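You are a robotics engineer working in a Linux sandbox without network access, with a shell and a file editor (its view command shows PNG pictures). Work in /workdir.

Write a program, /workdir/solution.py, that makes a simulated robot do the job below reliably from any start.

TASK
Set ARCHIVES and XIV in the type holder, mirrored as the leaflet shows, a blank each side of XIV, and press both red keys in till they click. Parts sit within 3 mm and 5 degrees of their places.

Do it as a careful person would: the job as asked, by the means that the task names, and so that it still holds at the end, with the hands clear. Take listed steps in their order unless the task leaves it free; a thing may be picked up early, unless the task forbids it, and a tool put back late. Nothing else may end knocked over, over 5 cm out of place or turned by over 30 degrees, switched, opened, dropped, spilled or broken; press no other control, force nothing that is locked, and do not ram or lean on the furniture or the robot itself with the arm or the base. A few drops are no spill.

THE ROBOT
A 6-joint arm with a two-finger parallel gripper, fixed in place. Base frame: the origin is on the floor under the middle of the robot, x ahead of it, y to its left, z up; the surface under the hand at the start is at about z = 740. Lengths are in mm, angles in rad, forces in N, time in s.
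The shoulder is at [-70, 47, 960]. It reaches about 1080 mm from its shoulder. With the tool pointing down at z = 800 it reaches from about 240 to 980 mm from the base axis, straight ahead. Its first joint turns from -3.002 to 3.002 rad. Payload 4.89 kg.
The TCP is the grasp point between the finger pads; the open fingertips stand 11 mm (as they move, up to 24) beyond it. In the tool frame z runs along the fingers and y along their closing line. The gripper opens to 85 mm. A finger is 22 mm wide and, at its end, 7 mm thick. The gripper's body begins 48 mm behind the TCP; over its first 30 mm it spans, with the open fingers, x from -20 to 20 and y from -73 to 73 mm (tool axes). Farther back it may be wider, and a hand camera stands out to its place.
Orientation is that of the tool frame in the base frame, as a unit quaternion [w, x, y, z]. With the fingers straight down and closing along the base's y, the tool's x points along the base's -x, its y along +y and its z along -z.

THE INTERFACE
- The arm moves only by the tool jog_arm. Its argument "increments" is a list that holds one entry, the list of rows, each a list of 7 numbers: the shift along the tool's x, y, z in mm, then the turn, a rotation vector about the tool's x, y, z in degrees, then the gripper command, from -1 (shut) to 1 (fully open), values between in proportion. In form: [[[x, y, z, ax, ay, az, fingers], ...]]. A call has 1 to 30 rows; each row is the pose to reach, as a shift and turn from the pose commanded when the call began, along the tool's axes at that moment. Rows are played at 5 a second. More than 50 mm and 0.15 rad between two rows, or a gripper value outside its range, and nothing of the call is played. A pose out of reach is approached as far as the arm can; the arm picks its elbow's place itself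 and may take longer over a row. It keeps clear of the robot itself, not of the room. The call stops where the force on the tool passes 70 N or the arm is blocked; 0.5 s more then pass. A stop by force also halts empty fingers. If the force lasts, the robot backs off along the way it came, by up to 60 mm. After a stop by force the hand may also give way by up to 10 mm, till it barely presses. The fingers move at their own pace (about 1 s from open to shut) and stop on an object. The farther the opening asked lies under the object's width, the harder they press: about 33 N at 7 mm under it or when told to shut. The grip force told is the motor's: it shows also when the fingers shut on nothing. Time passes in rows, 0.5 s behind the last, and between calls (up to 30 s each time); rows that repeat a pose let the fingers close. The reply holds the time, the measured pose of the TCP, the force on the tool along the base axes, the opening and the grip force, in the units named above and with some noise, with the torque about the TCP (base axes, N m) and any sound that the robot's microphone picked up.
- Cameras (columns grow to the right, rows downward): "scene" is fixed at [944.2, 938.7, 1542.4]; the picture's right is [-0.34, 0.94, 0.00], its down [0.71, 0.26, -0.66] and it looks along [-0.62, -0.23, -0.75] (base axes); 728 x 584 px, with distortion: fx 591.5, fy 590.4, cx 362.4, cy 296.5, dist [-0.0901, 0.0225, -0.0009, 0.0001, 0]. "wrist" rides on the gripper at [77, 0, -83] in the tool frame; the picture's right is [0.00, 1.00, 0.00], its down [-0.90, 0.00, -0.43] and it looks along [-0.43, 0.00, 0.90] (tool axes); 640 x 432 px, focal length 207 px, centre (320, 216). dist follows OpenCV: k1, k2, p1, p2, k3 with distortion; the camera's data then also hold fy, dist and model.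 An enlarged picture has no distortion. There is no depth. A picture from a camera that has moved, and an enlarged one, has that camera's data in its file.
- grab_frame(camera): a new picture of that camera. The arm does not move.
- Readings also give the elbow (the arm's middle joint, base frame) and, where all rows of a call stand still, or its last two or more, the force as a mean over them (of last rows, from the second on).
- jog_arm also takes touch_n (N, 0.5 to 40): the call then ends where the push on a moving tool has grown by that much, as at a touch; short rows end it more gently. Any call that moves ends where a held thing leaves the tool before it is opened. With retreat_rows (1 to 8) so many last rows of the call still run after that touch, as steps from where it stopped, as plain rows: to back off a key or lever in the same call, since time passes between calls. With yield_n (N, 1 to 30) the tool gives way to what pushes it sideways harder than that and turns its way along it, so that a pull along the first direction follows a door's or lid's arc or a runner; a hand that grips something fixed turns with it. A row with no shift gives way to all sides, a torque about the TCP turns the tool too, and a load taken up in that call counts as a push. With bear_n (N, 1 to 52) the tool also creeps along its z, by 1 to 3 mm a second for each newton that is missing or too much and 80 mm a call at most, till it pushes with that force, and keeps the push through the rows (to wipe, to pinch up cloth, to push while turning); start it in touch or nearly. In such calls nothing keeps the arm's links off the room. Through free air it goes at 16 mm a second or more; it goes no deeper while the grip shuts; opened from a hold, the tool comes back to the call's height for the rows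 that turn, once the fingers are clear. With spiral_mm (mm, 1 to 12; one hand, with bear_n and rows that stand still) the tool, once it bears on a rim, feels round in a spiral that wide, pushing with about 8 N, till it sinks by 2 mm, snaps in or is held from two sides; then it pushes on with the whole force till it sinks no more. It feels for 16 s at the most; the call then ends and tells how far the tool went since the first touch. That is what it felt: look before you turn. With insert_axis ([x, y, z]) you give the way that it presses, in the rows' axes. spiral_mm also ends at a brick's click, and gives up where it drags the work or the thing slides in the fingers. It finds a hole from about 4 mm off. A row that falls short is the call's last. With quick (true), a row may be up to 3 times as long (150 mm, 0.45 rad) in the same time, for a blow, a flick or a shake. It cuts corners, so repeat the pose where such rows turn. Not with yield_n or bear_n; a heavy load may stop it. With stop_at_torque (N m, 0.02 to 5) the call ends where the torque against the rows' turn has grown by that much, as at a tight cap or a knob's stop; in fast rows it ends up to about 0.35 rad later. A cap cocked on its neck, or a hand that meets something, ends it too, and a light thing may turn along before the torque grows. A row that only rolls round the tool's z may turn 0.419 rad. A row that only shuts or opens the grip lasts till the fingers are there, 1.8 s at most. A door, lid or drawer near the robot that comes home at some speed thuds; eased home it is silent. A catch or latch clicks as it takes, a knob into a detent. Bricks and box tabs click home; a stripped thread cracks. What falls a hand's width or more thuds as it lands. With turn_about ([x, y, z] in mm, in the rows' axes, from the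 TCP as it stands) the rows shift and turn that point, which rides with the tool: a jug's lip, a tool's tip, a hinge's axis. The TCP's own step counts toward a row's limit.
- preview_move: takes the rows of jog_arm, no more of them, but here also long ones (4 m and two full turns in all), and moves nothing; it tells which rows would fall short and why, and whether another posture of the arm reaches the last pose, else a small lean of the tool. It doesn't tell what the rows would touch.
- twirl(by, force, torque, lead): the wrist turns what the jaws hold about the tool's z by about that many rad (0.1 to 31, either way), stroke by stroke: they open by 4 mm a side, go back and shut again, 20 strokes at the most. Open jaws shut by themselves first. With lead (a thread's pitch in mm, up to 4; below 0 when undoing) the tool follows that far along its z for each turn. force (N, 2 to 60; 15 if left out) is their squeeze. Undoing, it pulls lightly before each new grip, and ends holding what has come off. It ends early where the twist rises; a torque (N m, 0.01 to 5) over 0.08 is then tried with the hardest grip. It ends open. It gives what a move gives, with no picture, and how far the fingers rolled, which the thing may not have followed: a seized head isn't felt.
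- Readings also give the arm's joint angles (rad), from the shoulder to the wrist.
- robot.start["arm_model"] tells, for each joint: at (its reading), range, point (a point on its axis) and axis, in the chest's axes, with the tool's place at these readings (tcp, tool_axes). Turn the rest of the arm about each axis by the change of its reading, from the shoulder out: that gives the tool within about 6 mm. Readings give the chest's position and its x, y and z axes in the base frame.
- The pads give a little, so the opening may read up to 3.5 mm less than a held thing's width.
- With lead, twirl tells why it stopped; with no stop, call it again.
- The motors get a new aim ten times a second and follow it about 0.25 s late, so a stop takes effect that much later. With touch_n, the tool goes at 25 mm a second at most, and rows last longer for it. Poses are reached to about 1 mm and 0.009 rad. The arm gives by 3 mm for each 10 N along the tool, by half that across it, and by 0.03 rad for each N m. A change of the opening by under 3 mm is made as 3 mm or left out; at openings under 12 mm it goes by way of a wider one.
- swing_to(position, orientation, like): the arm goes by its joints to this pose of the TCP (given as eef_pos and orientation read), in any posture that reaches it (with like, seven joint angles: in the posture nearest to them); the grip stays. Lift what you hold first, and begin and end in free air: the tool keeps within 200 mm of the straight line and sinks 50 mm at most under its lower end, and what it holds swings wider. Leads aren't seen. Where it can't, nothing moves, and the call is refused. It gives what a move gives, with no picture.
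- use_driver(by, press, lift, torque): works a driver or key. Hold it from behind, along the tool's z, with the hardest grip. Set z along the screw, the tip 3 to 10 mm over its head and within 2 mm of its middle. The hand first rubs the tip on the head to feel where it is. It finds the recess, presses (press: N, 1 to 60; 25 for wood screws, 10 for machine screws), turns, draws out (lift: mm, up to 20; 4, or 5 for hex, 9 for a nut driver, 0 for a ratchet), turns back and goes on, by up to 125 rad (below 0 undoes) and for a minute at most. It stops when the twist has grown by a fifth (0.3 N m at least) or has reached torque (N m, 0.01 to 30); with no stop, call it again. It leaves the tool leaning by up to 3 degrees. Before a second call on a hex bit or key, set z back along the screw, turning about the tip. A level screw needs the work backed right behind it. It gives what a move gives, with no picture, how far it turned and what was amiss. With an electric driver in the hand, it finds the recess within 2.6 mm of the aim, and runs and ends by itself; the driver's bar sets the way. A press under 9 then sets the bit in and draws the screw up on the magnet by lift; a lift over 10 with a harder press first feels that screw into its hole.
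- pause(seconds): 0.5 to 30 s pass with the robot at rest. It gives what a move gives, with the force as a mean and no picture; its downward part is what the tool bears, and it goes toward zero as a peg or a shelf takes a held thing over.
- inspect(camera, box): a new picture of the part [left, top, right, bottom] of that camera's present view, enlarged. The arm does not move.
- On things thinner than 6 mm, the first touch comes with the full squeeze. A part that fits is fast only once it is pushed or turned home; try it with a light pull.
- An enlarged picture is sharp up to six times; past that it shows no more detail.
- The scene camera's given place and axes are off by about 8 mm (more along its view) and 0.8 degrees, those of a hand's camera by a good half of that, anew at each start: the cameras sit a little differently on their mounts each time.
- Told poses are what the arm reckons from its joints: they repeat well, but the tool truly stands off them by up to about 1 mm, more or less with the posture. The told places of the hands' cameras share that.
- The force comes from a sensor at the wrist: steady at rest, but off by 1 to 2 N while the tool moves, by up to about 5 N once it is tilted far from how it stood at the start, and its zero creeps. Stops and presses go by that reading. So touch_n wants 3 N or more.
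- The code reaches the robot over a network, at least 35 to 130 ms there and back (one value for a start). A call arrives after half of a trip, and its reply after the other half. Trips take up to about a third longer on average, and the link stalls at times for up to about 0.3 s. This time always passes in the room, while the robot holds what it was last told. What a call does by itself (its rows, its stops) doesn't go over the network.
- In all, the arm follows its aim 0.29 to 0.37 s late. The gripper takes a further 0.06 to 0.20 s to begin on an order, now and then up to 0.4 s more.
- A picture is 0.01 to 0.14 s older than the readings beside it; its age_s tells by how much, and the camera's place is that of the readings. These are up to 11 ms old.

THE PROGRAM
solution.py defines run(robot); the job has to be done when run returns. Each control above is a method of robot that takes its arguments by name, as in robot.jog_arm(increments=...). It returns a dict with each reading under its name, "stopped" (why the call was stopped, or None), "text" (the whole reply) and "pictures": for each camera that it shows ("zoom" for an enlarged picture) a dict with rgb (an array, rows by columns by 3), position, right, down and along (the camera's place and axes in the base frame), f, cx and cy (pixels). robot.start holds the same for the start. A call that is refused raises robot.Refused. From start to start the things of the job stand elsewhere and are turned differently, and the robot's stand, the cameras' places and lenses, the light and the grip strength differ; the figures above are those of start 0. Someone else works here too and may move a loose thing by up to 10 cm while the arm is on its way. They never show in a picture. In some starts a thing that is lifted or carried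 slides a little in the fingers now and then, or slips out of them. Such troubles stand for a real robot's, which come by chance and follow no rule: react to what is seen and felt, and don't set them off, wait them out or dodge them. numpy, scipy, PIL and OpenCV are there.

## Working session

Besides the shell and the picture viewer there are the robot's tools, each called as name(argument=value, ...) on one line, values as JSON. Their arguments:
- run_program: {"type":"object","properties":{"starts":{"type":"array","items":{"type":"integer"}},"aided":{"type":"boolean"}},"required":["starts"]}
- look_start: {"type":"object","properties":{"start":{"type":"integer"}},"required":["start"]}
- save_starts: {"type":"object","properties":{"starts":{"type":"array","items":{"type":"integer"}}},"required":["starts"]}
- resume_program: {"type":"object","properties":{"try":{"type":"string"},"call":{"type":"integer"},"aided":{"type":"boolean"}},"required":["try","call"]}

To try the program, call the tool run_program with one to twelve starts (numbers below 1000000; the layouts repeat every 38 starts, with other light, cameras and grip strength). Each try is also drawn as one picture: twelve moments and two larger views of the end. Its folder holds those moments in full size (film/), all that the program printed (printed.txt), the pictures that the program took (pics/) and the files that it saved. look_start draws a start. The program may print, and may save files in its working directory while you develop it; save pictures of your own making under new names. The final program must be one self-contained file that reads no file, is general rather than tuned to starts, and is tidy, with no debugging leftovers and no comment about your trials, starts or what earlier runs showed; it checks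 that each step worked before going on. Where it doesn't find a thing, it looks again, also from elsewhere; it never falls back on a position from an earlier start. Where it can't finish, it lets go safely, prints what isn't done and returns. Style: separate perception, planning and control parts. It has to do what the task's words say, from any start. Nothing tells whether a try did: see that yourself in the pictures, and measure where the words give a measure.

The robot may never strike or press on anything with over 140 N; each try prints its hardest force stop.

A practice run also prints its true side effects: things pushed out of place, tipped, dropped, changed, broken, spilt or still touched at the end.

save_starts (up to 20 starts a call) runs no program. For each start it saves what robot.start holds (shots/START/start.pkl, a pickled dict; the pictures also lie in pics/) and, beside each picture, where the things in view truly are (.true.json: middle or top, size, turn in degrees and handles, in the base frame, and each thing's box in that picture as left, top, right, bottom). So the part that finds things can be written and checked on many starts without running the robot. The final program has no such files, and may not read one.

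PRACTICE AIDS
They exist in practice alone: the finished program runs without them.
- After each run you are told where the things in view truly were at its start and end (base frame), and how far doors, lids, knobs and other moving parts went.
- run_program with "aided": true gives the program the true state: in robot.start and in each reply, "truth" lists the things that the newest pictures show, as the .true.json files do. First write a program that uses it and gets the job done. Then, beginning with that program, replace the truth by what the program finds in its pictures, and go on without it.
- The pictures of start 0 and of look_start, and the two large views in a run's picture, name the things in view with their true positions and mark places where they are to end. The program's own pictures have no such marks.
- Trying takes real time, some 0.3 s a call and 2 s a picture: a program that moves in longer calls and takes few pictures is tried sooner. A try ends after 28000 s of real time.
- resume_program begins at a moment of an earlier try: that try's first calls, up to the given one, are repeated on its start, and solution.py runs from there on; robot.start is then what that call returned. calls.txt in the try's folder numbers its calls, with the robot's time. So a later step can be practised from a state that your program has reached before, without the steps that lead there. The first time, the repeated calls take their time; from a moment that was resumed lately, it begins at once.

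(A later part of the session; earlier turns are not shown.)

```bash
cd /workdir/dev; cat src/d_parts.py
```

```text
# =================================================================================================
# Perception: letters, blanks and keys
# =================================================================================================

WIDE_REACH, NEAR_REACH = (4, 2.5, 1.5, 1), (1.5, 1, 1)


def material_of(kind):
    return {"blank": "steel", "key": "red"}.get(kind, "brass")


def material_map(view, material):
    """How much each pixel looks like a material, from 0 to 1."""
    if material == "steel":
        coldest = np.percentile(view.warmth, 0.5)
        return np.clip(1.2 - (view.warmth - coldest) / 0.2, 0, 1)
    if material == "red":
        return np.clip((-view.tint - 0.3) / 0.3, 0, 1)
    return np.clip((view.tint - 0.5) / 0.3, 0, 1)


@lru_cache(None)
def glyph_image(letter, blur):
    """The glyph at ten pixels a millimetre, round pixel (200, 200)."""
    image = np.zeros((401, 401), np.float32)
    cv2.fillPoly(image, [np.int32(outline * 10 + 200.5) for outline in glyph_outlines(letter)], 1)
    return cv2.GaussianBlur(image, (0, 0), 10 * blur)


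def glyph_pattern(letter, points, blur):
    """The glyph's brightness at points of its plane, and which of them lie over the body."""
    return (sample_pixels(glyph_image(letter, blur), points[..., :2] * 10 + 200).ravel(),
            in_rectangle(points, *SIZE[letter][:2] / 2 - 0.4).ravel())


@lru_cache(None)
def glyph_filters():
    """For each letter and yaw: a zero-mean pattern of unit power, and the body's mask."""
    names = list(itertools.product(GLYPHS, np.radians(np.arange(0, 360, 10))))
    patterns, masks = map(np.float32, zip(*(
        glyph_pattern(letter, grid(17, 17, 1) @ rotation_by(yaw * UP), 0.7) for letter, yaw in names)))
    patterns = (patterns - (dot(patterns, masks) / masks.sum(axis=1))[:, None]) * masks
    return names, unit(patterns), masks


def glyph_likeness(letter, pose, view):
    """Correlation between a letter's glyph and what the view shows in its place."""
    cells, top = grid(13, 13, 0.35), pose @ pose_of(SIZE[letter][2] / 2 * UP)
    points, eye = apply(top, cells), apply(inverse(top), view.eye)
    behind = cells + (cells - eye) * RELIEF / max(eye[2], 1)
    counts = in_rectangle(behind, *SIZE[letter][:2] / 2 - 0.6) & view.shows(points)
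    pattern, on_body = glyph_pattern(letter, cells, 0.3)
    seen = view.sample(view.light - view.tint, points).ravel()
    return float(correlation(seen, pattern, on_body & counts.ravel()))


def fitted(kind, pose, views, reaches, blockers=(), free=FLAT):
    """A part fitted to the views' edges, starting from a pose."""
    pose, share = fit_pose(part_edges(kind), pose, views, free, reaches, blockers)
    return Part(kind, pose, share, edge_evidence(part_edges(kind), pose, views, blockers) / len(views))


def find_letters(view, floor_at, blockers):
    """The letters that stand with their glyphs up."""
    height = SIZE["A"][2]
    cells = grid(210, 210, 1) + view.middle_at(TABLE_Z + TRAY_FLOOR + height)
    blur = 0.5 * view.pixels_per_mm(cells[210, 210])
    face = view.sample(cv2.GaussianBlur(view.light - view.tint, (0, 0), blur), cells)
    brass = view.sample(material_map(view, "brass"), cells) * view.shows(cells, blockers)
    likely = (ndimage.uniform_filter(brass, 19) > 0.25) & ndimage.binary_erosion(
        view.shows(cells), iterations=14)
    rows, columns = np.nonzero(likely)
    if not len(rows):
        return []
    windows = np.lib.stride_tricks.sliding_window_view(np.pad(face - face.mean(), 17), (35, 35))
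    windows = windows[rows, columns].reshape(len(rows), -1)
    names, patterns, masks = glyph_filters()
    power = windows ** 2 @ masks.T - (windows @ masks.T) ** 2 / masks.sum(axis=1)
    scores = windows @ patterns.T / np.sqrt(np.maximum(power, 0) + 0.01 * masks.sum(axis=1))
    letters, points = [], cells[rows, columns]
    while scores.max() > 0.62:
        near = np.linalg.norm(points - points[scores.max(axis=1).argmax()], axis=1)
        local, fits = np.flatnonzero(near < 7), []
        for letter, chosen in zip(GLYPHS, np.split(np.arange(len(names)), len(GLYPHS))):
            block = scores[np.ix_(local, chosen)]
            if block.max() < scores.max() - 0.15:
                continue
            cell, turn = np.unravel_index(block.argmax(), block.shape)
            top = view.along_ray(points[local[cell]], floor_at(points[local[cell]]) + height)
            pose = level_pose(top - height / 2 * UP, names[chosen[turn]][1])
            fits += [fitted(letter, pose @ level_pose((0, 0, 0), flip), [view], NEAR_REACH)
                     for flip in (0, np.pi)]
        # The stem of an I is also part of other glyphs, which then explain more edges.
        likeness = np.array([glyph_likeness(fit.kind, fit.pose, view) for fit in fits])
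        if likeness.max() > 0.72:
            merit = np.array([fit.evidence for fit in fits]) + 200 * likeness
            letters.append(fits[np.where(likeness > likeness.max() - 0.12, merit, 0).argmax()])
        scores[near < 14] = 0
    return letters


def find_patches(view, material, floor_at, blockers):
    """Strengths and middles of part-sized patches of a material that no known thing explains."""
    step = 1.5
    cells = grid(210, 210, step) + view.middle_at(TABLE_Z + 20)
    layer = view.sample(material_map(view, material), cells)
    shown = view.shows(cells, blockers)
    if material == "steel":
        x, y = SIZE["blank"][:2] / 2
        strength, _ = rotated_search(
            [np.where(shown, layer, 0.5)],
            lambda points: [contrast_filter(in_rectangle(points, x - 2, y - 3), in_rectangle(
                points, x + 6, y + 6) & ~in_rectangle(points, x + 1.5, y + 1.5))],
            40, step, np.radians(np.arange(0, 180, 10)))
        strength *= shown
    else:
        solid = cv2.morphologyEx(layer * shown, cv2.MORPH_OPEN, np.ones((6, 6), np.uint8))
        strength = cv2.GaussianBlur(solid, (0, 0), 7 / step)
    patches = []
    while strength.max() > 0.45:
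        best = np.unravel_index(strength.argmax(), strength.shape)
        patches.append((float(strength[best]), cells[best]))
        strength[np.linalg.norm(cells - cells[best], axis=-1) < 26] = 0
    if material == "steel":  # Felt has nearly the colour of steel, so the edges count as well.
        for index, (strength, point) in enumerate(patches):
            pose = place_by_outline("blank", np.eye(3), [view], point, floor_at(point))
            patches[index] = (strength + fitted("blank", pose, [view], WIDE_REACH).share - 0.6, point)
    return patches


def place_by_outline(kind, face, views, point, floor):
    """The pose near a point, resting on a face, in which a part best covers its colour."""
    step = 1.5
    cells = grid(60, 60, step) + (*point[:2], floor)
    cells = [view.along_ray(cells + (point[2] - floor) * UP, floor) for view in views]
    layers = [view.sample(material_map(view, material_of(kind)), seen)
              for view, seen in zip(views, cells)]
    best_score, best = -np.inf, None
    for yaw in np.radians(np.arange(0, 180, 12)):
        pose = resting_pose(kind, rotation_by(yaw * UP) @ face, point, floor)
        box = Box(pose, SIZE[kind] / 2)
        if kind == "blank":  # Its sides mirror the surroundings, so only its top counts.
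            box = Box(shifted(pose, (pose[2, 3] - floor) * UP), box.half * (abs(face[2]) < 0.5) + 0.1)
        response = 0
        for view, seen, layer in zip(views, cells, layers):
            inside = box.hides(view.eye, seen)
            ring = ndimage.binary_dilation(inside, iterations=4) & ~inside
            response += cv2.filter2D(layer, -1, np.float32(contrast_filter(inside, ring)))
        response = response[30:-30, 30:-30]
        if response.max() > best_score:
            row, column = np.unravel_index(response.argmax(), response.shape)
            best_score, best = response.max(), shifted(pose, step * np.array([column - 10, row - 10, 0]))
    return best


def same_place(kind, pose, other):
    distance, angle = misfit(kind, pose, other)
    return distance < 6 and angle < 0.45


def flat_fits(kind, views, point, floor, blockers):
    """Fits of a part near a point, for each way in which it can lie flat on a floor."""
    faces, fits = resting_rotations(), []
    for face in faces[:1] + faces[1:5:2]:
        start, tried = place_by_outline(kind, face, views, point, floor), []
        for over, quarters in itertools.product((0, np.pi), range(4)):
            turn = rotation_by(quarters * np.pi / 2 * UP) @ start[:3, :3]
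            pose = pose_of(start[:3, 3], turn @ rotation_by(over * face[0]))
            if not any(same_place(kind, pose, other) for other in tried):
                tried.append(pose)
                fits.append(fitted(kind, pose, views, WIDE_REACH, blockers))
    return fits


def leaning_fits(flat, views, blockers):
    """Fits of a part that leans on something, starting from one of it lying flat."""
    level = [axis for axis in flat.pose[:3, :3].T if abs(axis[2]) < 0.5]
    twists = [np.r_[10 * abs(tilt) * UP, tilt * axis] for axis in level for tilt in (-0.4, 0.4)]
    return [fitted(flat.kind, nudged(flat.pose, twist), views, (6, *WIDE_REACH), blockers, FREE)
            for twist in (np.zeros(6), *twists)]


def identify(kinds, views, point, floors, blockers):
    """Which of the kinds lies near a point, and how. Gives the part and its lead over any rival."""
    fits = sorted((fit for kind, floor in itertools.product(kinds, floors)
                   for fit in flat_fits(kind, views, point, floor, blockers)),
                  key=lambda fit: -fit.evidence)
    best = fits[0]
    if best.share < 0.7:
        leaning = max((fit for flat in fits[:8] for fit in leaning_fits(flat, views, blockers)),
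                      key=lambda fit: fit.evidence)
        best = leaning if leaning.share > best.share + 0.12 else best
    rival = max(fit.evidence for fit in fits
                if fit.kind != best.kind or not same_place(best.kind, best.pose, fit.pose))
    return best, best.evidence - rival


def stands_upright(pose):
    return pose[2, 2] > 0.9


def colour_cover(part, views, blockers=()):
    """The share of a part's uppermost face that has the colour of its material."""
    axis = abs(part.pose[2, :3]).argmax()
    face = np.roll(grid(0.36, 0.36, 0.09) + (0, 0, 0.5 * np.sign(part.pose[2, axis])), axis + 1, -1)
    points = apply(part.pose, face * SIZE[part.kind])
    values = np.concatenate([
        view.sample(material_map(view, material_of(part.kind)), points)[view.shows(points, blockers)]
        for view in views])
    return float(values.mean()) if len(values) else 0.0


def convincing(part, views, blockers=()):
    """Whether the views bear a fitted part out, by its edges and by its glyph or its colour."""
    if part.share < 0.42:
        return False
    if part.kind in GLYPHS and stands_upright(part.pose):
        return max(glyph_likeness(part.kind, part.pose, view) for view in views) > 0.68
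    return part.share + colour_cover(part, views, blockers) / 3 > 0.72


def find_again(part, views, blockers):
    """The part as the views show it within some millimetres of its last pose, or None."""
    turns = (0, np.pi) if part.kind in NEARLY_SAME_BOTH_WAYS and stands_upright(part.pose) else (0,)
    for shifts in (np.zeros((1, 3)), grid(3.5, 3.5, 3.5).reshape(-1, 3)):
        fits = [fitted(part.kind, shifted(part.pose @ level_pose((0, 0, 0), turn), shift), views,
                       WIDE_REACH[1:], blockers) for shift in shifts for turn in turns]
        best = max((fit for fit in fits if convincing(fit, views, blockers)),
                   key=lambda fit: fit.evidence, default=None)
        if best and best.share > 0.7:
            break
    return best


def find_in_hand(kind, pose, view, blockers):
    """A held part as the view shows it, or None; it may have slid and turned between the pads."""
    axes = view.tool[:3, :3]

    def attempt(start, slide, turn, reaches):
        free = freedoms([(0, slide), (1, 1), (2, slide)], [(0, 0.5), (1, turn), (2, 0.7)], axes)
        return fitted(kind, start, [view], reaches, blockers, free)

    best = attempt(pose, 0.7, 1.0, WIDE_REACH[1:])
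    if best.share < 0.7:
        starts = [nudged(pose, np.r_[axes @ (x, 0, z), axes[:, 1] * np.radians(turn)])
                  for x, z, turn in itertools.product((-4, 0, 4), (0, 4, 8), (-14, 0, 14))]
        slid = max((attempt(start, 5, 10, WIDE_REACH) for start in starts),
                   key=lambda fit: fit.evidence)
        best = slid if slid.evidence > best.evidence + 5 else best
    return best if best.share > 0.45 else None
```

```bash
cd /workdir/dev; cat src/e_arm.py src/f_grasp.py
```

```text
# =================================================================================================
# Planning: the bench, the arm and the room between them
# =================================================================================================

MARGIN, AMPLE_ROOM = 3.0, 15.0


class Trouble(Exception):
    """A step did not work out."""


@dataclass
class Bench:
    """What is known to stand on the table."""
    holder: np.ndarray = None
    leaflet: np.ndarray = None
    trays: list = field(default_factory=list)
    clutter: list = field(default_factory=list)
    parts: list = field(default_factory=list)
    seated: dict = field(default_factory=dict)

    def loose(self):
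        return [part for part in self.parts if part not in self.seated.values()]

    def move_holder(self, pose):
        for part in self.parts:
            if self.over_holder(part.position):
                part.pose = pose @ inverse(self.holder) @ part.pose
        self.holder = pose

    def missing(self):
        """The kinds of the job's parts that are not known to be anywhere."""
        return list((WANTED - Counter(part.kind for part in self.parts)).elements())

    def place_of(self, slot):
        return self.holder @ place_in_line(*slot)

    def in_place(self, part, slot):
        distance, angle = misfit(part.kind, part.pose, self.place_of(slot))
        return part.kind == kind_at(slot) and distance < 2.7 and angle < np.radians(4)

    def unseat(self, slot):
        """A line is set from its closed end, so a slot takes all later ones with it."""
        for index in range(slot[1], len(LINES[slot[0]])):
            self.seated.pop((slot[0], index), None)

    def over_holder(self, point, margin=0):
        return in_rectangle(apply(inverse(self.holder), point), *HOLDER_SIZE[:2] / 2 + margin)

    def floor_at(self, point):
        """The height at which a loose part rests here."""
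        if self.over_holder(point):
            return TABLE_Z + HOLDER_SIZE[2]
        for tray in self.trays:
            if in_rectangle(apply(inverse(tray), point), *TRAY_SIZE[:2] / 2):
                return TABLE_Z + TRAY_FLOOR
        return TABLE_Z

    def floors_at(self, point):
        """All heights at which a fallen part may rest here; on the holder there are several."""
        floor = self.floor_at(point)
        if not self.over_holder(point):
            return [floor]
        return [floor, floor - CHANNEL_DEPTH, floor - CHANNEL_DEPTH + SIZE["A"][2]]

    def tall_boxes(self):
        return self.clutter + ([] if self.leaflet is None else leaflet_boxes(self.leaflet))

    def part_boxes(self, without=None):
        return [part.box() for part in self.parts if part is not without]

    def blockers(self, without=None):
        """What may hide a part from the camera."""
        return self.tall_boxes() + self.part_boxes(without) + holder_boxes(self.holder)[1:]

    def obstacles(self, without=None):
        boxes = [box.grown(MARGIN) for box in self.tall_boxes()] + self.part_boxes(without)
        return boxes + holder_boxes(self.holder) + sum(map(tray_boxes, self.trays), [])


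def clearance(centres, radii, boxes, floor=TABLE_Z, enough=AMPLE_ROOM):
    """The least room, up to `enough`, that each row of spheres has from the floor and the boxes."""
    least = np.minimum((centres[..., 2] - radii - floor).min(axis=-1), enough)
    low = centres.min(axis=0) - (radii + enough)[:, None]
    high = centres.max(axis=0) + (radii + enough)[:, None]
    for box in boxes:
        extent = abs(box.pose[:3, :3]) @ box.half
        near = ((box.pose[:3, 3] + extent > low) & (box.pose[:3, 3] - extent < high)).all(axis=1)
        if near.any():
            least = np.minimum(least, (box.distance(centres[:, near]) - radii[near]).min(axis=-1))
    return least


@lru_cache(256)
def finger_spheres(narrow, wide):
    """Spheres (x, y, z, radius) in the tool frame round fingers that move between two gaps."""
    tip, edge, outer = fingertip_z(narrow), PAD_WIDTH / 2, wide / 2 + PAD_THICKNESS
    outline = ([(x, tip) for x in np.linspace(-edge, edge, 5)]
               + [(x, tip - back) for x in (-edge, edge) for back in (4, 8, 12, 16, 21)])
    one = [(x, y, z, 1.0) for x, z in outline for y in np.linspace(narrow / 2, outer, 3)]
    for x in (-1, 1):
        one += [(5 * x, outer, tip - 22, 8), (5 * x, outer + 3, tip - 34, 11),
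                (8 * x, outer + 10, tip - 50, 16)]
    return np.concatenate([one, np.multiply(one, (1, -1, 1, 1))])


# The gripper's links and body, its plug and the camera on its bracket.
HAND_SPHERES = np.array([(0, 42, -50, 25), (0, -42, -50, 25), (0, 48, -68, 28), (0, -48, -68, 28),
                         (0, 0, -68, 26), (0, 0, -105, 43), (0, 0, -145, 45), (-48, 0, -110, 26),
                         (55, 0, -112, 20), (84, 0, -97, 30)], float)


def placed(poses, spheres):
    """Centres and radii of spheres that ride with each of some poses."""
    return spheres[..., :3] @ poses[:, :3, :3].swapaxes(1, 2) + poses[:, None, :3, 3], spheres[..., 3]


class Kinematics:
    """The arm with its elbow up. Joints: base, shoulder, elbow, wrist pitch, yaw and roll."""
    UPPER_ARM, FOREARM, SIDESTEP, WRIST, HAND = 425.0, 392.0, 134.0, 100.0, 242.0
    LOW = np.array([-2.9, -1.5, 0.35, -1.0, 0.45, -2.93])
    HIGH = np.array([2.9, 1.85, 2.6, 4.6, 2.7, 2.93])

    def __init__(self, base):
        self.base = np.array(base, float)

    @staticmethod
    def _plane(turn):
        """The level axes along and across the plane in which the arm bends."""
        cos, sin = np.cos(turn), np.sin(turn)
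        return np.stack([cos, sin, 0 * cos], axis=-1), np.stack([-sin, cos, 0 * cos], axis=-1)

    def joints(self, tools):
        """Joint angles for a stack of tool poses, and whether they lie well inside the ranges."""
        x, z = tools[:, :3, 0], tools[:, :3, 2]
        centre = tools[:, :3, 3] - self.HAND * z - self.base
        radius = np.maximum(np.hypot(centre[:, 0], centre[:, 1]), self.SIDESTEP)
        turn = np.arctan2(centre[:, 1], centre[:, 0]) - np.arcsin(self.SIDESTEP / radius)
        out, side = self._plane(turn)
        link = unit(np.cross(z, side))
        wrist = centre - self.WRIST * link
        far, high = dot(wrist, out), wrist[:, 2]
        cos = np.clip((far ** 2 + high ** 2 - self.UPPER_ARM ** 2 - self.FOREARM ** 2)
                      / (2 * self.UPPER_ARM * self.FOREARM), -1, 1)
        elbow = np.arccos(cos)
        shoulder = np.arctan2(far, high) - np.arctan2(self.FOREARM * np.sin(elbow),
                                                      self.UPPER_ARM + self.FOREARM * cos)
        joints = np.stack([turn, shoulder, elbow,
                           shoulder + elbow + np.arctan2(link[:, 2], dot(link, out)),
                           np.arccos(np.clip(dot(z, side), -1, 1)),
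                           np.arctan2(-dot(x, np.cross(z, link)), -dot(x, link))], axis=-1)
        return joints, ((joints > self.LOW) & (joints < self.HIGH)).all(axis=-1)

    def _chain(self, joints):
        out, side = self._plane(joints[:, 0])
        _, shoulder, bend, pitch, yaw, roll = joints.T[..., None]
        elbow = self.base + self.UPPER_ARM * (np.sin(shoulder) * out + np.cos(shoulder) * UP)
        wrist = elbow + self.FOREARM * (np.sin(shoulder + bend) * out + np.cos(shoulder + bend) * UP)
        link = np.cos(pitch - shoulder - bend) * out + np.sin(pitch - shoulder - bend) * UP
        z = np.cos(yaw) * side + np.sin(yaw) * np.cross(side, link)
        x = -np.cos(roll) * link - np.sin(roll) * np.cross(z, link)
        return side, elbow, wrist, wrist + self.SIDESTEP * side + self.WRIST * link, link, x, z

    def tools(self, joints):
        """Tool poses for a stack of joint angles."""
        *_, centre, _, x, z = self._chain(joints)
        tools = np.tile(np.eye(4), (len(joints), 1, 1))
        tools[:, :3] = np.stack([x, np.cross(z, x), z, centre + self.HAND * z], axis=-1)
        return tools

    def spheres(self, joints):
        """Centres and radii of spheres round the arm's links, for a stack of joint angles."""
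        side, elbow, wrist, centre, link, _, z = self._chain(joints)
        along = unit(wrist - elbow)
        keel = wrist + 36 * np.cross(side, along)
        links = [((self.base + elbow) / 2 + 138 * side, elbow + 138 * side, 50, 8),
                 (elbow + 138 * side, elbow + 138 * side, 86, 1),
                 (elbow + 7 * side, elbow + 90 * side, 72, 3),
                 (elbow + 7 * side, wrist + 7 * side, 39, 20),
                 (keel - 76 * along - 24 * side, keel + 24 * along - 24 * side, 21, 6),
                 (keel - 76 * along + 14 * side, keel + 24 * along + 14 * side, 21, 6),
                 (wrist - 25 * side, wrist + 100 * side, 42, 6),
                 (wrist + self.SIDESTEP * side, centre, 58, 4),
                 (centre, centre + 80 * z, 41, 4)]
        centres = [start + share * (end - start) for start, end, _, count in links
                   for share in np.linspace(0, 1, count)]
        return np.stack(centres, axis=1), np.repeat(*np.array([row[2:] for row in links]).T)

    def room(self, joints, boxes):
        """The clearance of the arm and the hand's body."""
        return np.minimum(clearance(*self.spheres(joints), boxes),
                          clearance(*placed(self.tools(joints), HAND_SPHERES), boxes))


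# =================================================================================================
# Planning: ways and looks
# =================================================================================================

ROW_SHIFT, ROW_TURN = 42.0, 0.13
CRUISE_FLOOR = TABLE_Z + 44.0


def plan_way(arm, start, tool, boxes, riders):
    """Tool poses, a row apart, from some joint angles to a pose; `riders` are spheres on the tool.

    The joints move evenly, in an arc as high as is needed, and the hand rolls early or late.
    """
    end = arm.joints(tool[None])[0][0]
    share = np.linspace(0, 1, 81)
    arc = np.sin(np.pi * share) ** 0.6
    best_room, best = -np.inf, None
    for lift, roll in itertools.product((0, .03, .06, .1, .16, .24, .35), (1, 0.4, 2.5)):
        joints = start + np.outer(share, end - start) + np.outer(arc, [0, -lift, 0, -lift, 0, 0])
        joints[:, 5] = start[5] + (end[5] - start[5]) * (1 - (1 - share) ** (1 / roll) if roll < 1
                                                         else share ** roll)
        room = np.minimum(arm.room(joints, boxes),
                          clearance(*placed(arm.tools(joints), riders), boxes, CRUISE_FLOOR))
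        spare = (room - np.minimum(np.interp(share, (0, 1), room[[0, -1]]) - 2, 5)).min()
        if spare > best_room:
            best_room, best = spare, joints
        if spare >= 0:
            break
    if best_room < -4:
        raise Trouble("there is no free way for the arm")
    tools = arm.tools(best)
    turns = Rotation.from_matrix(tools[:-1, :3, :3].swapaxes(1, 2) @ tools[1:, :3, :3]).magnitude()
    shifts = np.linalg.norm(np.diff(tools[:, :3, 3], axis=0), axis=1)
    rows = np.r_[0, np.cumsum(np.maximum(shifts / ROW_SHIFT, turns / ROW_TURN) + 1e-6)]
    marks = np.linspace(0, rows[-1], int(np.ceil(rows[-1])) + 1)[1:]
    return arm.tools(np.column_stack([np.interp(marks, rows, joint) for joint in best.T]))


def tilted(azimuth, tilt):
    """The rotation that tips the vertical towards a compass direction."""
    return rotation_by(tilt * np.array([-np.sin(azimuth), np.cos(azimuth), 0]))


def plan_look(arm, start, bench, target, distance, slant=np.eye(3), heading=None):
    """The tool pose from which the hand's camera best sees a point, clear of the fingers.

    The camera is wanted along the z axis of `slant`, and on the side `heading` of the hand.
    """
    past_fingers = rotation_by([np.pi, 0, 0]) @ rotation_by([0, np.radians(8), 0])
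    leans = [(0, 0)] + list(itertools.product(np.radians(np.arange(0, 360, 45)),
                                              np.radians([10, 20, 30, 42])))
    tools, costs = [], []
    for (azimuth, tilt), yaw in itertools.product(leans, np.radians(np.arange(0, 360, 30))):
        sight = slant @ tilted(azimuth, tilt)
        rotation = sight @ rotation_by(yaw * UP) @ past_fingers
        tools.append(pose_of(target + distance * sight[:, 2] - rotation @ CAMERA_PLACE, rotation))
        costs.append(8 * tilt + (0 if heading is None else -4 * np.cos(yaw - heading)))
    tools = np.array(tools)
    joints, usable = arm.joints(tools)
    boxes = bench.obstacles()
    usable &= arm.room(joints, boxes) > 8
    usable &= clearance(*placed(tools, finger_spheres(FULL_GAP, FULL_GAP)), boxes, CRUISE_FLOOR) > 4
    for box in bench.tall_boxes():
        usable &= ~box.hides(target, apply_each(tools, CAMERA_PLACE))
    if not usable.any():
        raise Trouble("the camera cannot be brought there")
    costs = np.where(usable, costs + 0.5 * abs(joints - start).max(axis=1), np.inf)
    return tools[costs.argmin()]


def apply_each(poses, point):
    return poses[:, :3, :3] @ point + poses[:, :3, 3]


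# =================================================================================================
# Planning: grasps and regrasps
# =================================================================================================

APPROACH_PLAY = 7.0
HOVER = 42.0
SLIDE_IN = 3.0
REGRASP_COST, SKEW_COST, TILT_COST = 5.0, 3.0, 2.5
MOST_LEAN_CAMERA_UP, MOST_LEAN_CAMERA_DOWN, MOST_LEAN_TO_SET = np.radians([56, 36, 46])
TILT_IN_CHANNEL = np.radians(2.5)
POINTING_DOWN = rotation_by([np.pi, 0, 0])


@dataclass
class Grasps:
    """Tool poses in a part's frame, with the width gripped and a cost for a poor hold."""
    tools: np.ndarray
    widths: np.ndarray
    costs: np.ndarray
    square: bool = True

    def some(self, index):
        return Grasps(self.tools[index], self.widths[index], self.costs[index], self.square)


def body_cells(kind, step):
    """Points that fill a part's body."""
    axes = [np.arange(step / 2 - half, half, step) for half in SIZE[kind] / 2]
    cells = np.stack(np.meshgrid(*axes), axis=-1).reshape(-1, 3)
    return cells[spatial.Delaunay(body_corners(kind)).find_simplex(cells) >= 0]


@lru_cache(None)
def square_grasps(kind):
    """Grasps across each axis of a part, from all round, at the depths that its supports allow."""
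    half, cells = SIZE[kind] / 2, body_cells(kind, 1.0)
    leans = [0, 10, 20, 28, 35, 45, 55, 62, 70, 80]
    rows = []
    for axis, angle in itertools.product(range(3), np.add.outer([0, 90, 180, 270], leans).ravel()):
        if axis == 2 and kind in GLYPHS:
            continue
        y, width = np.eye(3)[axis], SIZE[kind][axis]
        z = rotation_by(np.radians(angle) * y) @ np.roll(y, 1)
        x = np.cross(y, z)
        face = cells[cells[:, axis] > half[axis] - 1.5]
        across, along = face @ x, face @ z
        stops = [(i, spare) for i in range(3) if abs(z[i]) > 0.5 for spare in (2.5, 7.0)]
        stops += [(2, CHANNEL_DEPTH + 2)] if z[2] < -0.5 else []
        sides = np.outer((-1, 1), (1.5, 3, 5, 7, 9, 11, 13, 15)).ravel()
        for (i, spare), side in itertools.product(stops, (0, *sides)):
            lean = x[i] * np.sign(z[i])
            depth = (half[i] - spare - side * lean - PAD_WIDTH / 2 * abs(lean)) / abs(z[i])
            under = (abs(across - side) < PAD_WIDTH / 2) & (along < depth)
            under &= along > depth - PAD_LENGTH
            if under.sum() < 45 or along.min() < depth - PAD_LENGTH - 12:
                continue
            cost = 150 / under.sum() + (abs(across[under].mean()) + abs(side)) / 12
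            position = side * x + (depth - fingertip_z(width)) * z
            rows += [(pose_of(position, np.column_stack([way * x, way * y, z])), width, cost)
                     for way in (-1, 1)]
    return Grasps(*map(np.array, zip(*rows)))


def skew_grasps(part):
    """Grasps that meet a part askew; they serve to fetch it from where no square one has room."""
    cells, size = body_cells(part.kind, 2.5), SIZE[part.kind]
    rows = []
    for yaw, lean, skew in itertools.product(np.radians(np.arange(0, 360, 8)),
                                             np.radians(np.arange(-32, 56, 8)),
                                             np.radians([-14, -7, 0, 7, 14])):
        rotation = rotation_by(yaw * UP) @ POINTING_DOWN @ rotation_by([0, -lean, 0])
        rotation = rotation @ rotation_by([skew, 0, 0])
        local = part.pose[:3, :3].T @ rotation
        miss, width = np.arccos(min(abs(local[:, 1]).max(), 1)), np.ceil(abs(local[:, 1]) @ size)
        if miss > np.radians(28):
            continue
        x, y, z = (cells @ local).T
        drop = abs(rotation[2, :2]) @ (PAD_WIDTH / 2, (width + APPROACH_PLAY) / 2 + PAD_THICKNESS)
        for spare, side in itertools.product((2.0, 7.0, 11.0), (-6, 0, 6)):
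            depth = half_height(part.kind, part.pose) - spare - drop + side * rotation[2, 0]
            depth /= -rotation[2, 2]
            under = (abs(x - side) < PAD_WIDTH / 2) & (z < depth)
            hold = min(under[y < y.min() / 2].mean(), under[y > y.max() / 2].mean())
            if hold > 0.12:
                rows.append((pose_of(local @ (side, 0, depth - fingertip_z(width)), local), width,
                             SKEW_COST + 0.6 / hold + 4 * miss))
    return Grasps(*map(np.array, zip(*rows)), square=False)


def backed_off(tools, distance=HOVER):
    return tools @ pose_of((0, 0, -distance))


def posture_costs(arm, tools, boxes):
    """The cost of working at each tool pose and of coming to it; infinite where there is no room."""
    stages = [arm.joints(stage) for stage in (tools, backed_off(tools), shifted(tools, HOVER * UP))]
    index = np.flatnonzero(np.all([usable for _, usable in stages], axis=0))
    costs = np.full(len(tools), np.inf)
    if len(index):
        room = np.min([arm.room(joints[index], boxes) for joints, _ in stages], axis=0)
        stretch = np.maximum(0.6 - stages[0][0][index, 2], 0)
        tight = 8 * (1 - room / AMPLE_ROOM) ** 2 + 3 * np.maximum(MARGIN - room, 0)
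        costs[index] = np.where(room > -MARGIN, tight + 3 * stretch, np.inf)
    return costs


def grasp_costs(arm, grasps, pose, boxes, setting=False):
    """The cost of each grasp with the part at a pose; infinite where the grasp is not possible."""
    tools = pose @ grasps.tools
    lean = np.arctan2(tools[:, 2, 0], -tools[:, 2, 2])
    possible = (abs(tools[:, 2, 1]) < 0.3) & (lean > -MOST_LEAN_CAMERA_DOWN)
    possible &= lean < (MOST_LEAN_TO_SET if setting else MOST_LEAN_CAMERA_UP)
    possible[possible] = arm.joints(tools[possible])[1]
    fingers = np.zeros(len(tools))
    for width in np.unique(grasps.widths[possible]):
        same = possible & (grasps.widths == width)
        spheres = finger_spheres(width, width + APPROACH_PLAY)
        fingers[same] = clearance(*placed(tools[same], spheres), boxes, enough=2.0)
    costs = (np.where(lean > 0, 6, 20) if setting else 2) * lean ** 2 + (2 - fingers) / 2
    costs[fingers <= 0] = np.inf
    costs[fingers > 0] += posture_costs(arm, tools[fingers > 0], boxes)
    return costs


def work_spots(arm, bench, part, count=6):
    """Roomy places among the trays and the holder where a part can be put down and taken anew."""
    corners = np.concatenate([box.corners() for tray in bench.trays for box in tray_boxes(tray)]
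                             + [box.corners() for box in holder_boxes(bench.holder)])
    cells = (grid(500, 500, 15) + (*bench.holder[:2, 3], TABLE_Z + 8)).reshape(-1, 3)
    cells = cells[spatial.Delaunay(corners[:, :2]).find_simplex(cells[:, :2]) >= 0]
    things = bench.tall_boxes() + bench.part_boxes(part) + holder_boxes(bench.holder)
    room = np.min([box.distance(cells) for box in things], axis=0)
    for rim in (box for tray in bench.trays for box in tray_boxes(tray)[1:]):
        room[rim.distance(cells) < SIZE[part.kind].max() / 2 + 16] = 0
    merit = np.minimum(room, 90) - 0.4 * np.maximum(np.hypot(*(cells - arm.base)[:, :2].T) - 780, 0)
    merit[room < SIZE[part.kind].max() / 2 + 20] = -np.inf
    spots = []
    while len(spots) < count and np.isfinite(merit.max()):
        spots.append(cells[merit.argmax()])
        merit[np.linalg.norm(cells - spots[-1], axis=1) < 60] = -np.inf
    return spots


@dataclass
class Transfer:
    """One pick and put: the tool in the part's frame, the width gripped, and where the part goes."""
    part: Part
    grasp: np.ndarray
    width: float
    target: np.ndarray
    cost: float
    final: bool
    square: bool

    def as_grasps(self):
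        return Grasps(self.grasp[None], np.array([self.width]), np.zeros(1), self.square)

    def fits(self, gap):
        """Whether the fingers' gap is that of this grip; the pads may turn a skew part."""
        return (self.width if self.square else SIZE[self.part.kind].min()) - 3 < gap < self.width + 2


def has_room(arm, bench, transfer):
    """Whether the hand, holding the part as it does, can still bring it to its target."""
    boxes = [box.grown(-1) for box in bench.obstacles()]
    return np.isfinite(grasp_costs(arm, transfer.as_grasps(), transfer.target, boxes)[0])


def resting_places(arm, bench, part, faces):
    """Poses of a part at the work spots, lying on each of some faces and turned all round."""
    return [resting_pose(part.kind, rotation_by(yaw * UP) @ resting_rotations()[face], spot,
                         bench.floor_at(spot))
            for spot in work_spots(arm, bench, part) for face in faces
            for yaw in np.radians(np.arange(0, 360, 30))]


def entry_shift(kind):
    """A part is lowered short of its place and then slid home; a key has its tapered nose."""
    return np.array([0.0 if kind == "key" else -SLIDE_IN, 0, 0])


def final_poses(arm, grasps, kind, place, boxes):
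    """Poses in which a part may be let go in its place, and the cost of each grasp at each.

    The channel's play allows a little tilt, which helps at the end of the arm's reach.
    """
    poses, table = [], []
    for turn in (0, np.pi) if kind in SAME_BOTH_WAYS else (0,):
        for tilt, lift in ((0, 0.0), (-1, 1.0), (1, 1.0), (-2, 3.0), (2, 3.0)):
            rotation = rotation_by([tilt * TILT_IN_CHANNEL, 0, 0]) @ rotation_by(turn * UP)
            home, entry = (place @ pose_of(shift + lift * UP, rotation)
                           for shift in (0, entry_shift(kind)))
            poses.append(home)
            table.append(np.maximum(*(grasp_costs(arm, grasps, pose, boxes, setting=True)
                                      for pose in (home, entry))) + TILT_COST * tilt ** 2)
    return poses, table


def cheapest(part, grasps, targets, totals, goals=0):
    """The transfer with the least total in a table of targets by grasps; goals come first."""
    target, grasp = np.unravel_index(totals.argmin(), totals.shape)
    return Transfer(part, grasps.tools[grasp], grasps.widths[grasp], targets[target],
                    totals.min(), target < goals, grasps.square)


def grasps_from_here(arm, part, boxes):
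    """The square grasps, and if all are poor the best skew ones, costed for the part as it lies."""
    def costed(grasps):
        return replace(grasps, costs=grasps.costs + grasp_costs(arm, grasps, part.pose, boxes))

    square = costed(square_grasps(part.kind))
    if square.costs.min() < SKEW_COST + 4:
        return [square]
    skew = costed(skew_grasps(part))
    return [square, skew.some(np.argsort(skew.costs)[:40])]


def plan_transfer(arm, bench, part, place):
    """The first transfer of the cheapest way to bring a part to its place, or None.

    Where no one grasp suits both ends, the way leads over work spots, where the part is regrasped.
    """
    grasps, boxes = square_grasps(part.kind), bench.obstacles(without=part)
    here, *skews = choices = grasps_from_here(arm, part, boxes)
    targets, table = final_poses(arm, grasps, part.kind, place, boxes)
    goals = len(targets)
    floor_cost = min(choice.costs.min() for choice in choices) + np.min(table)
    if np.isinf(floor_cost):
        return None
    # Work spots are tried with the part upright or as it lies; only then on its other faces.
    first = {0, face_down(part.pose)}
    for faces, good_enough in (((), floor_cost + REGRASP_COST + 1), (first, np.inf),
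                               (set(range(6)) - first, np.inf)):
        for target in resting_places(arm, bench, part, sorted(faces)) if faces else ():
            targets.append(target)
            table.append(grasp_costs(arm, grasps, target, boxes))
        costs = np.array(table)
        to_go = np.r_[np.zeros(goals), np.full(len(targets) - goals, np.inf)]
        for _ in range(3):
            onward = (costs + to_go[:, None]).min(axis=0)
            to_go[goals:] = (costs[goals:] + grasps.costs + onward).min(axis=1) + REGRASP_COST
        plans = [cheapest(part, here, targets, here.costs + costs + to_go[:, None], goals)]
        for skew in skews if len(targets) > goals else ():
            there = [grasp_costs(arm, skew, target, boxes) for target in targets[goals:]]
            plans.append(cheapest(part, skew, targets[goals:],
                                  skew.costs + there + to_go[goals:, None]))
        best = min(plans, key=lambda plan: plan.cost)
        if best.cost < good_enough:
            return best
    return None


def plan_aside(arm, bench, part, held=None):
    """The cheapest transfer of a part to any work spot, or None; `held` is a grasp already made."""
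    boxes = bench.obstacles(without=part)
    choices = [held] if held else grasps_from_here(arm, part, boxes)
    for faces in ([face_down(part.pose)], range(6)):
        targets = resting_places(arm, bench, part, faces)
        plans = [cheapest(part, grasps, targets, grasps.costs + [
            grasp_costs(arm, grasps, target, boxes) for target in targets])
            for grasps in choices if targets]
        plans = [plan for plan in plans if np.isfinite(plan.cost)]
        if plans:
            return min(plans, key=lambda plan: plan.cost)
    return None


def plan_step(arm, bench, slot):
    """The next transfer towards filling a slot, or None.

    Parts that have landed on the holder go first; a part that is hemmed in gets room made for it.
    """
    def best(plans):
        return min(filter(None, plans), key=lambda plan: plan.cost, default=None)

    def to_slot(parts):
        return best(plan_transfer(arm, bench, part, bench.place_of(slot))
                    for part in parts if part.kind == kind_at(slot))

    def aside(parts):
        return next(filter(None, (plan_aside(arm, bench, part) for part in parts)), None)

    loose = [part for part in bench.loose() if part.kind in WANTED]
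    strays = [part for part in loose if bench.over_holder(part.position, 8)]
    neighbours = [other for part in loose if part.kind == kind_at(slot) for other in loose
                  if other is not part and part.box().distance(other.position) < 35]
    return ((to_slot(strays) if len(strays) == 1 else None) or aside(strays)
            or to_slot(loose) or aside(neighbours))


def plan_press(arm, start, bench, key):
    """The tool pose in which the shut fingers rest with their lowest edge on a key's top."""
    top = apply(key.pose, SIZE["key"][2] / 2 * UP)
    tools, costs = [], []
    for yaw, lean in itertools.product(np.radians(np.arange(0, 360, 15)),
                                       np.radians([0, 8, -8, 16, -16, 24, -24, 32, -32])):
        rotation = rotation_by(yaw * UP) @ POINTING_DOWN @ rotation_by([0, -lean, 0])
        edge = (-np.sign(rotation[2, 0].round(3)) * PAD_WIDTH / 2, 0, fingertip_z(0))
        tools.append(pose_of(top - rotation @ edge, rotation))
        costs.append(6 * abs(lean))
    tools = np.array(tools)
    costs += posture_costs(arm, tools, bench.obstacles())
    costs += 0.1 * abs(arm.joints(tools)[0] - start).max(axis=1)
    if np.isinf(costs.min()):
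        raise Trouble("the key is out of reach")
    return tools[costs.argmin()]
```

```bash
cd /workdir/dev; cat src/g_control.py src/h_survey.py
```

```text
# =================================================================================================
# Control: the hand
# =================================================================================================

ROWS_PER_CALL = 22


class Hand:
    """Moves the arm and the fingers, listens, and takes the pictures."""

    def __init__(self, robot):
        self.robot, self.reading = robot, robot.start
        self.arm = Kinematics(np.add(robot.start["chest position"],
                                     robot.start["arm_model"]["point"][0]))
        self.told_mount = pose_of(CAMERA_PLACE, rotation_by([0, -CAMERA_PITCH, 0])
                                  @ rotation_by(np.pi / 2 * UP))
        self.mount = self.told_mount
        self.frame = View(robot.start["pictures"]["wrist"])
        self.gap_asked = FULL_GAP
        self.held = None
        self.clicks = 0

    @property
    def tool(self):
        turn = Rotation.from_quat(np.roll(self.reading["orientation"], -1))
        return pose_of(self.reading["eef_pos"], turn.as_matrix())

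    @property
    def joints(self):
        return np.delete(self.reading["joint angles"], 2)

    @property
    def gap(self):
        return self.reading["finger_gap"]

    @property
    def upward_force(self):
        return self.reading["force"][2]

    def held_boxes(self, tool):
        """The box of the part between the fingers, if there is one, with the tool at a pose."""
        if self.held is None:
            return []
        return [Box(tool @ inverse(self.held.grasp), SIZE[self.held.part.kind] / 2 + 1)]

    def play(self, poses, hold=0, **guards):
        """Go through poses that lie a row apart; tells whether nothing stopped the arm."""
        for first in range(0, len(poses), ROWS_PER_CALL):
            steps = inverse(self.tool) @ np.array(poses[first:first + ROWS_PER_CALL])
            turns = Rotation.from_matrix(steps[:, :3, :3]).as_rotvec(degrees=True)
            rows = [[*row, 2 * self.gap_asked / FULL_GAP - 1]
                    for row in np.hstack([steps[:, :3, 3], turns]).tolist()]
            rows += rows[-1:] * hold if first + ROWS_PER_CALL >= len(poses) else []
            try:
                self.reading = self.robot.jog_arm(increments=[rows], **guards)
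            except self.robot.Refused as refusal:
                raise Trouble(f"a move was refused: {refusal}") from refusal
            self.clicks += bool(re.search("heard:.*(snap|click)", self.reading["text"]))
            if self.reading["stopped"]:
                return False
        return True

    def line(self, pose, step=ROW_SHIFT, hold=0, **guards):
        """Go straight to a pose, `step` mm a row; tells whether nothing stopped the arm."""
        start = self.tool
        turn = Rotation.from_matrix(pose[:3, :3] @ start[:3, :3].T).as_rotvec()
        twist = np.r_[pose[:3, 3] - start[:3, 3], turn]
        count = int(max(np.linalg.norm(twist[:3]) / step, np.linalg.norm(turn) / ROW_TURN)) + 1
        return self.play([nudged(start, twist * (i + 1) / count) for i in range(count)],
                         hold, **guards)

    def feel(self, pose, step=5, force=4):
        """Go straight to a pose as far as nothing is met; gives the distance that is left."""
        for _ in range(2):  # The force is noisy while the tool moves, so a touch is tried twice.
            self.line(pose, step, hold=1, touch_n=force)
            left = offset(self.tool, pose)[0]
            if left < 2.5:
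                break
        return left

    def travel(self, pose, boxes, hold=1):
        """Go to a pose through free air."""
        riders = finger_spheres(*sorted((self.gap, self.gap if self.held else self.gap_asked)))
        for box in self.held_boxes(np.eye(4)):
            riders = np.vstack([riders, np.column_stack([box.corners(), np.zeros(8)])])
        arrived = self.play(plan_way(self.arm, self.joints, pose, boxes, riders), hold)
        if arrived and offset(self.tool, pose)[0] > 3:
            arrived = offset(self.tool, pose)[0] < 40 and self.line(pose, hold=hold)
        if not arrived or offset(self.tool, pose)[0] > 8:
            raise Trouble("the arm was stopped on its way")

    def set_gap(self, gap):
        self.gap_asked = float(np.clip(gap, 0, FULL_GAP))
        self.play([self.tool])

    def let_go(self):
        """Open shut fingers a little and, if they are down among the parts, draw them back."""
        self.held = None
        if self.gap_asked < self.gap - 1:
            self.set_gap(self.gap + APPROACH_PLAY)
        if apply(self.tool, (0, 0, fingertip_z(self.gap)))[2] < CRUISE_FLOOR:
            self.line(backed_off(self.tool), step=15, hold=1)

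    def press_down(self, most_force, lowest_z):
        """Press on what the fingers touch till it clicks, and lift off; tells whether it did."""
        clicks, zero, depth, step = self.clicks, self.upward_force, 0, 3
        while (self.clicks == clicks and self.upward_force - zero < most_force
               and self.tool[2, 3] > lowest_z and depth < 60):
            # The arm gives under the load, so each step adds to the force rather than the depth.
            self.line(shifted(self.tool, -step * UP), step=1.2, hold=2)
            depth += step
        self.line(shifted(self.tool, (depth + HOVER) * UP), step=10, hold=1)
        return self.clicks > clicks

    def scene_view(self):
        return View(self.robot.grab_frame(camera="scene")["pictures"]["scene"])

    def view(self, points=None):
        """A picture from the hand's camera, enlarged to what holds the points."""
        if points is None:
            picture = self.robot.grab_frame(camera="wrist")["pictures"]["wrist"]
        else:
            self.frame.camera, size = self.tool @ self.mount, self.frame.size
            pixels = np.clip(self.frame.project(points), 0, size)
            low, high = pixels.min(axis=0), pixels.max(axis=0)
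            extent = size * max(((high - low) / size).max(), 1 / 6)
            corner = np.clip((low + high - extent) / 2, 0, size - extent)
            box = np.round(np.r_[corner, corner + extent]).astype(int).tolist()
            picture = self.robot.inspect(camera="wrist", box=box)["pictures"]["zoom"]
        view = View(picture)
        view.tool = pose_of(self.tool[:3, 3], (view.camera @ inverse(self.told_mount))[:3, :3])
        view.camera, view.hand = view.tool @ self.mount, hand_boxes(view.tool, self.gap)
        return view


# =================================================================================================
# Control: looking
# =================================================================================================

LOOK_ROUND_Z, SCAN_DISTANCE, CLOSE_DISTANCE = 1110.0, 260.0, 165.0


def cube_corners(point, half):
    return Box(pose_of(point), np.full(3, float(half))).corners()


class Survey:
    """Takes the hand's camera round the table and keeps the bench up to date."""

    def __init__(self, hand):
        self.hand, self.bench = hand, Bench()

    def look(self, target, distance, slant=np.eye(3), heading=None):
        """Aim the camera at a point; tells whether it could be brought there."""
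        hand = self.hand
        try:
            pose = plan_look(hand.arm, hand.joints, self.bench, target, distance, slant, heading)
            hand.travel(pose, self.bench.obstacles(), hold=2)
        except Trouble:
            return False
        if hand.held is None and hand.gap_asked < FULL_GAP:
            hand.set_gap(FULL_GAP)
        return True

    def look_round(self, point, height=LOOK_ROUND_Z):
        """Wide views to three sides, from high over a point."""
        hand, base = self.hand, self.hand.arm.base * (1, 1, 0)
        out = point * (1, 1, 0) - base
        above = base + unit(out) * np.clip(np.linalg.norm(out) - 60, 400, 750) + height * UP
        joints = hand.arm.joints(pose_of(above, POINTING_DOWN)[None])[0]
        views = []
        for joints[0, 5] in (0.1, 1.4, 2.6):
            hand.travel(hand.arm.tools(joints)[0], self.bench.tall_boxes())
            views.append(hand.view())
        return views

    def find_bench(self):
        """Find the holder, calibrate the camera on it, and find what stands round it."""
        hand, bench = self.hand, self.bench
        scene = hand.scene_view()
        guesses = [scene.middle_at(TABLE_Z), hand.tool[:3, 3]]
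        seen = find_holder([scene], guesses[0], 600)
        if hand.tool[2, 3] > TABLE_Z + 200:
            hand.line(shifted(hand.tool, max(LOOK_ROUND_Z - hand.tool[2, 3], 0) * UP))
        for guess in ([] if seen is None else [seen[:3, 3]]) + guesses:
            views = self.look_round(guess)
            holder = find_holder(views, guess, 400)
            if holder is not None:
                break
        else:
            raise Trouble("the holder is not to be seen")
        bench.holder, middle = holder, holder[:3, 3]
        if np.linalg.norm((middle - guess)[:2]) > 120:
            views = self.look_round(middle)
        self.find_furniture(views)
        for aside in (-180, 180):
            if bench.leaflet is None or len(bench.trays) < 2:
                views += self.look_round(middle + aside * unit(np.cross(UP, middle)))
                self.find_furniture(views)
        self.calibrate(views)
        self.find_furniture(views)

    def find_furniture(self, views):
        bench, middle = self.bench, self.bench.holder[:3, 3]
        leaflet = None if bench.leaflet is None else find_leaflet(views, bench.leaflet[:3, 3], 20)
        leaflet = find_leaflet(views, middle, 450) if leaflet is None else leaflet
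        bench.leaflet = bench.leaflet if leaflet is None else leaflet
        bench.clutter = find_hampers(views, middle, 760, [])
        bench.trays = find_trays(views, middle, 520, bench.blockers())

    def view_holder(self):
        return self.hand.view(Box(self.bench.holder, HOLDER_SIZE / 2 + 15).corners())

    def calibrate(self, views):
        hand, bench = self.hand, self.bench
        close, outward = [], hand.joints[0]
        for roll, aside in ((2.3, 0), (1.15, 70), (0, 0), (-1.15, -70), (-2.3, 0)):
            heading = outward + np.pi - roll
            target = bench.holder[:3, 3] + rotation_by(heading * UP) @ (0, aside, 0)
            if self.look(target, 220 if aside else CLOSE_DISTANCE, heading=heading):
                close.append(self.view_holder())
        mount, holder, miss = calibrate_mount(hand.mount, bench.holder, close + views)
        if miss > 0.6:
            raise Trouble("the views of the holder do not agree")
        hand.mount, bench.holder = mount, holder

    def sight_holder(self, view):
        """Whether the holder is still where it was; its pose is taken anew."""
        bench = self.bench
        blockers = bench.part_boxes() + self.hand.held_boxes(view.tool)
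        # A close view may show hardly any edge across the channels, so that shift is held stiff.
        free = freedoms([(0, 0.25), (1, 20), (2, 4)], [(2, 20)], bench.holder[:3, :3])
        pose, share = fit_pose(holder_edges(), bench.holder, [view], free, WIDE_REACH, blockers)
        if share < 0.4 or offset(pose, bench.holder)[0] > 4:
            return False
        bench.move_holder(pose)
        return True

    def find_holder_again(self):
        """Look for the holder from above, in and round its last place."""
        hand, bench, edges = self.hand, self.bench, holder_edges()
        for heading in yaw_of(hand.tool) + np.array([0, 2.1, -2.1]):
            if not self.look(bench.holder[:3, 3], SCAN_DISTANCE, heading=heading):
                continue
            views = [hand.view(box_between(bench.holder, (-200, -160, 0), (200, 160, 0)).corners())]
            held = hand.held_boxes(hand.tool)
            guesses = [bench.holder, find_holder(views, bench.holder[:3, 3], 260, held)]
            fits = [fit_pose(edges, guess, views, FLAT, (6, *WIDE_REACH), held)[0] for guess in guesses
                    if guess is not None and offset(guess, bench.holder)[1] < np.pi / 2]
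            bench.move_holder(max(fits, key=lambda fit: edge_evidence(edges, fit, views, held)))
            if self.sight_holder(self.view_holder()):
                return
        raise Trouble("the holder is not to be seen")

    def confirm(self, part, views):
        """Whether a part is still about where it was; its pose is taken anew."""
        found = find_again(part, views, self.bench.blockers(without=part))
        if found:
            part.pose = found.pose
        return found is not None

    def scan(self, point, thorough=False):
        """Look down on the table round a point and bring the loose parts there up to date."""
        hand, bench = self.hand, self.bench
        point = np.array([*point[:2], TABLE_Z + 20])
        if not self.look(point, SCAN_DISTANCE, heading=yaw_of(hand.tool) + 2 if thorough else None):
            return
        frame = level_pose(point, yaw_of(hand.tool))
        views = [hand.view(apply(frame, grid(105, 115, 105).reshape(-1, 3) + (x, y, 0)))
                 for x, y in itertools.product((-80, 80), (-90, 90))]
        fixed = bench.tall_boxes() + [part.box().grown(2) for part in bench.seated.values()]
        for part in bench.loose():
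            showing = [view for view in views if view.shows(part.box().corners(), fixed).all()]
            if showing and not self.confirm(part, showing):
                bench.parts.remove(part)
        letters = [letter for view in views for letter in find_letters(view, bench.floor_at, fixed)]
        for letter in sorted(letters, key=lambda part: -part.evidence):
            if self.is_new(letter.position) and not bench.over_holder(letter.position, 8):
                bench.parts.append(letter)
        for material in ("red", "brass", "steel"):
            self.examine_patches(views, material, 0.3 if thorough else 0.5)

    def is_new(self, point):
        return all(part.box().distance(point) > 2 for part in self.bench.parts)

    def kinds_missing(self, material):
        """What an unknown part of a material may be; brass may also be a spare letter."""
        kinds = {kind for kind in self.bench.missing() if material_of(kind) == material}
        if kinds and material == "brass":
            kinds |= set(GLYPHS) - set(WANTED) - {part.kind for part in self.bench.parts}
        return sorted(kinds)

    def examine_patches(self, views, material, least):
        """Examine the strongest unexplained patches of a material while such parts are missing."""
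        if not self.kinds_missing(material):
            return
        bench, visited = self.bench, []
        known = bench.tall_boxes() + [box.grown(2) for box in bench.part_boxes()]
        patches = [patch for view in views
                   for patch in find_patches(view, material, bench.floor_at, known)]
        for strength, middle in sorted(patches, key=lambda patch: -patch[0]):
            fresh = self.is_new(middle) and all(np.linalg.norm(middle - at) > 16 for at in visited)
            if fresh and strength > least and len(visited) < 4 and self.kinds_missing(material):
                visited.append(middle)
                self.examine(middle, self.kinds_missing(material))

    def examine(self, point, kinds):
        """Look at an unknown part from several sides, till it is clear what and how it lies."""
        bench, views, part = self.bench, [], None
        inward = np.arctan2(*(self.hand.arm.base - point)[1::-1])
        for azimuth in inward + np.array([-1.0, 1.0, 2.5, -2.5]):
            if not self.look(point, CLOSE_DISTANCE, tilted(azimuth, 0.55)):
                continue
            views.append(self.hand.view(cube_corners(point, 38)))
            if len(views) > 1:
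                part, lead = identify(kinds, views, point, bench.floors_at(point), bench.blockers())
                if lead > 12 and part.share > 0.6:
                    break
        if (part and part.share > 0.52 and convincing(part, views, bench.blockers())
                and self.is_new(part.position)):
            bench.parts.append(part)

    def search(self, near):
        """Scan one place after another, nearest to a point first, while parts are missing."""
        bench = self.bench
        homes = np.array([pose[:3, 3] for pose in (*bench.trays, bench.holder)])
        cells = grid(800, 800, 200).reshape(-1, 3) + near
        around = cells[spatial.distance.cdist(cells[:, :2], homes[:, :2]).min(axis=1) < 260]
        homes, around = (sorted(places, key=lambda place: np.linalg.norm(place - near))
                         for places in (homes, around))
        for places, thorough in ((homes, False), ([near, *homes], True), (around, False)):
            for place in places:
                if bench.missing():
                    self.scan(place, thorough)

    def sight_seated(self, slot, view):
        """Whether a view shows a slot's part in its place."""
        part = self.bench.seated[slot]
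        return self.confirm(part, [view]) and self.bench.in_place(part, slot)

    def proofread(self, slots):
        """Look at seated parts from several sides; gives the slots where they are not in place."""
        bench, doubtful = self.bench, sorted(slots)
        self.find_holder_again()
        for turn in np.radians([90, -90, 0, 180]):
            heading = yaw_of(bench.holder) + turn
            if not doubtful or not self.look(bench.holder[:3, 3], 200, heading=heading):
                continue
            self.sight_holder(self.view_holder())
            for end in (-107, 107):
                here = [slot for slot in doubtful if place_in_line(*slot)[0, 3] * end > 0]
                if here:
                    half = box_between(bench.holder, (-end / 6, -45, 0), (end, 45, 18))
                    view = self.hand.view(half.corners())
                    doubtful = [slot for slot in doubtful
                                if slot not in here or not self.sight_seated(slot, view)]
        return doubtful
```

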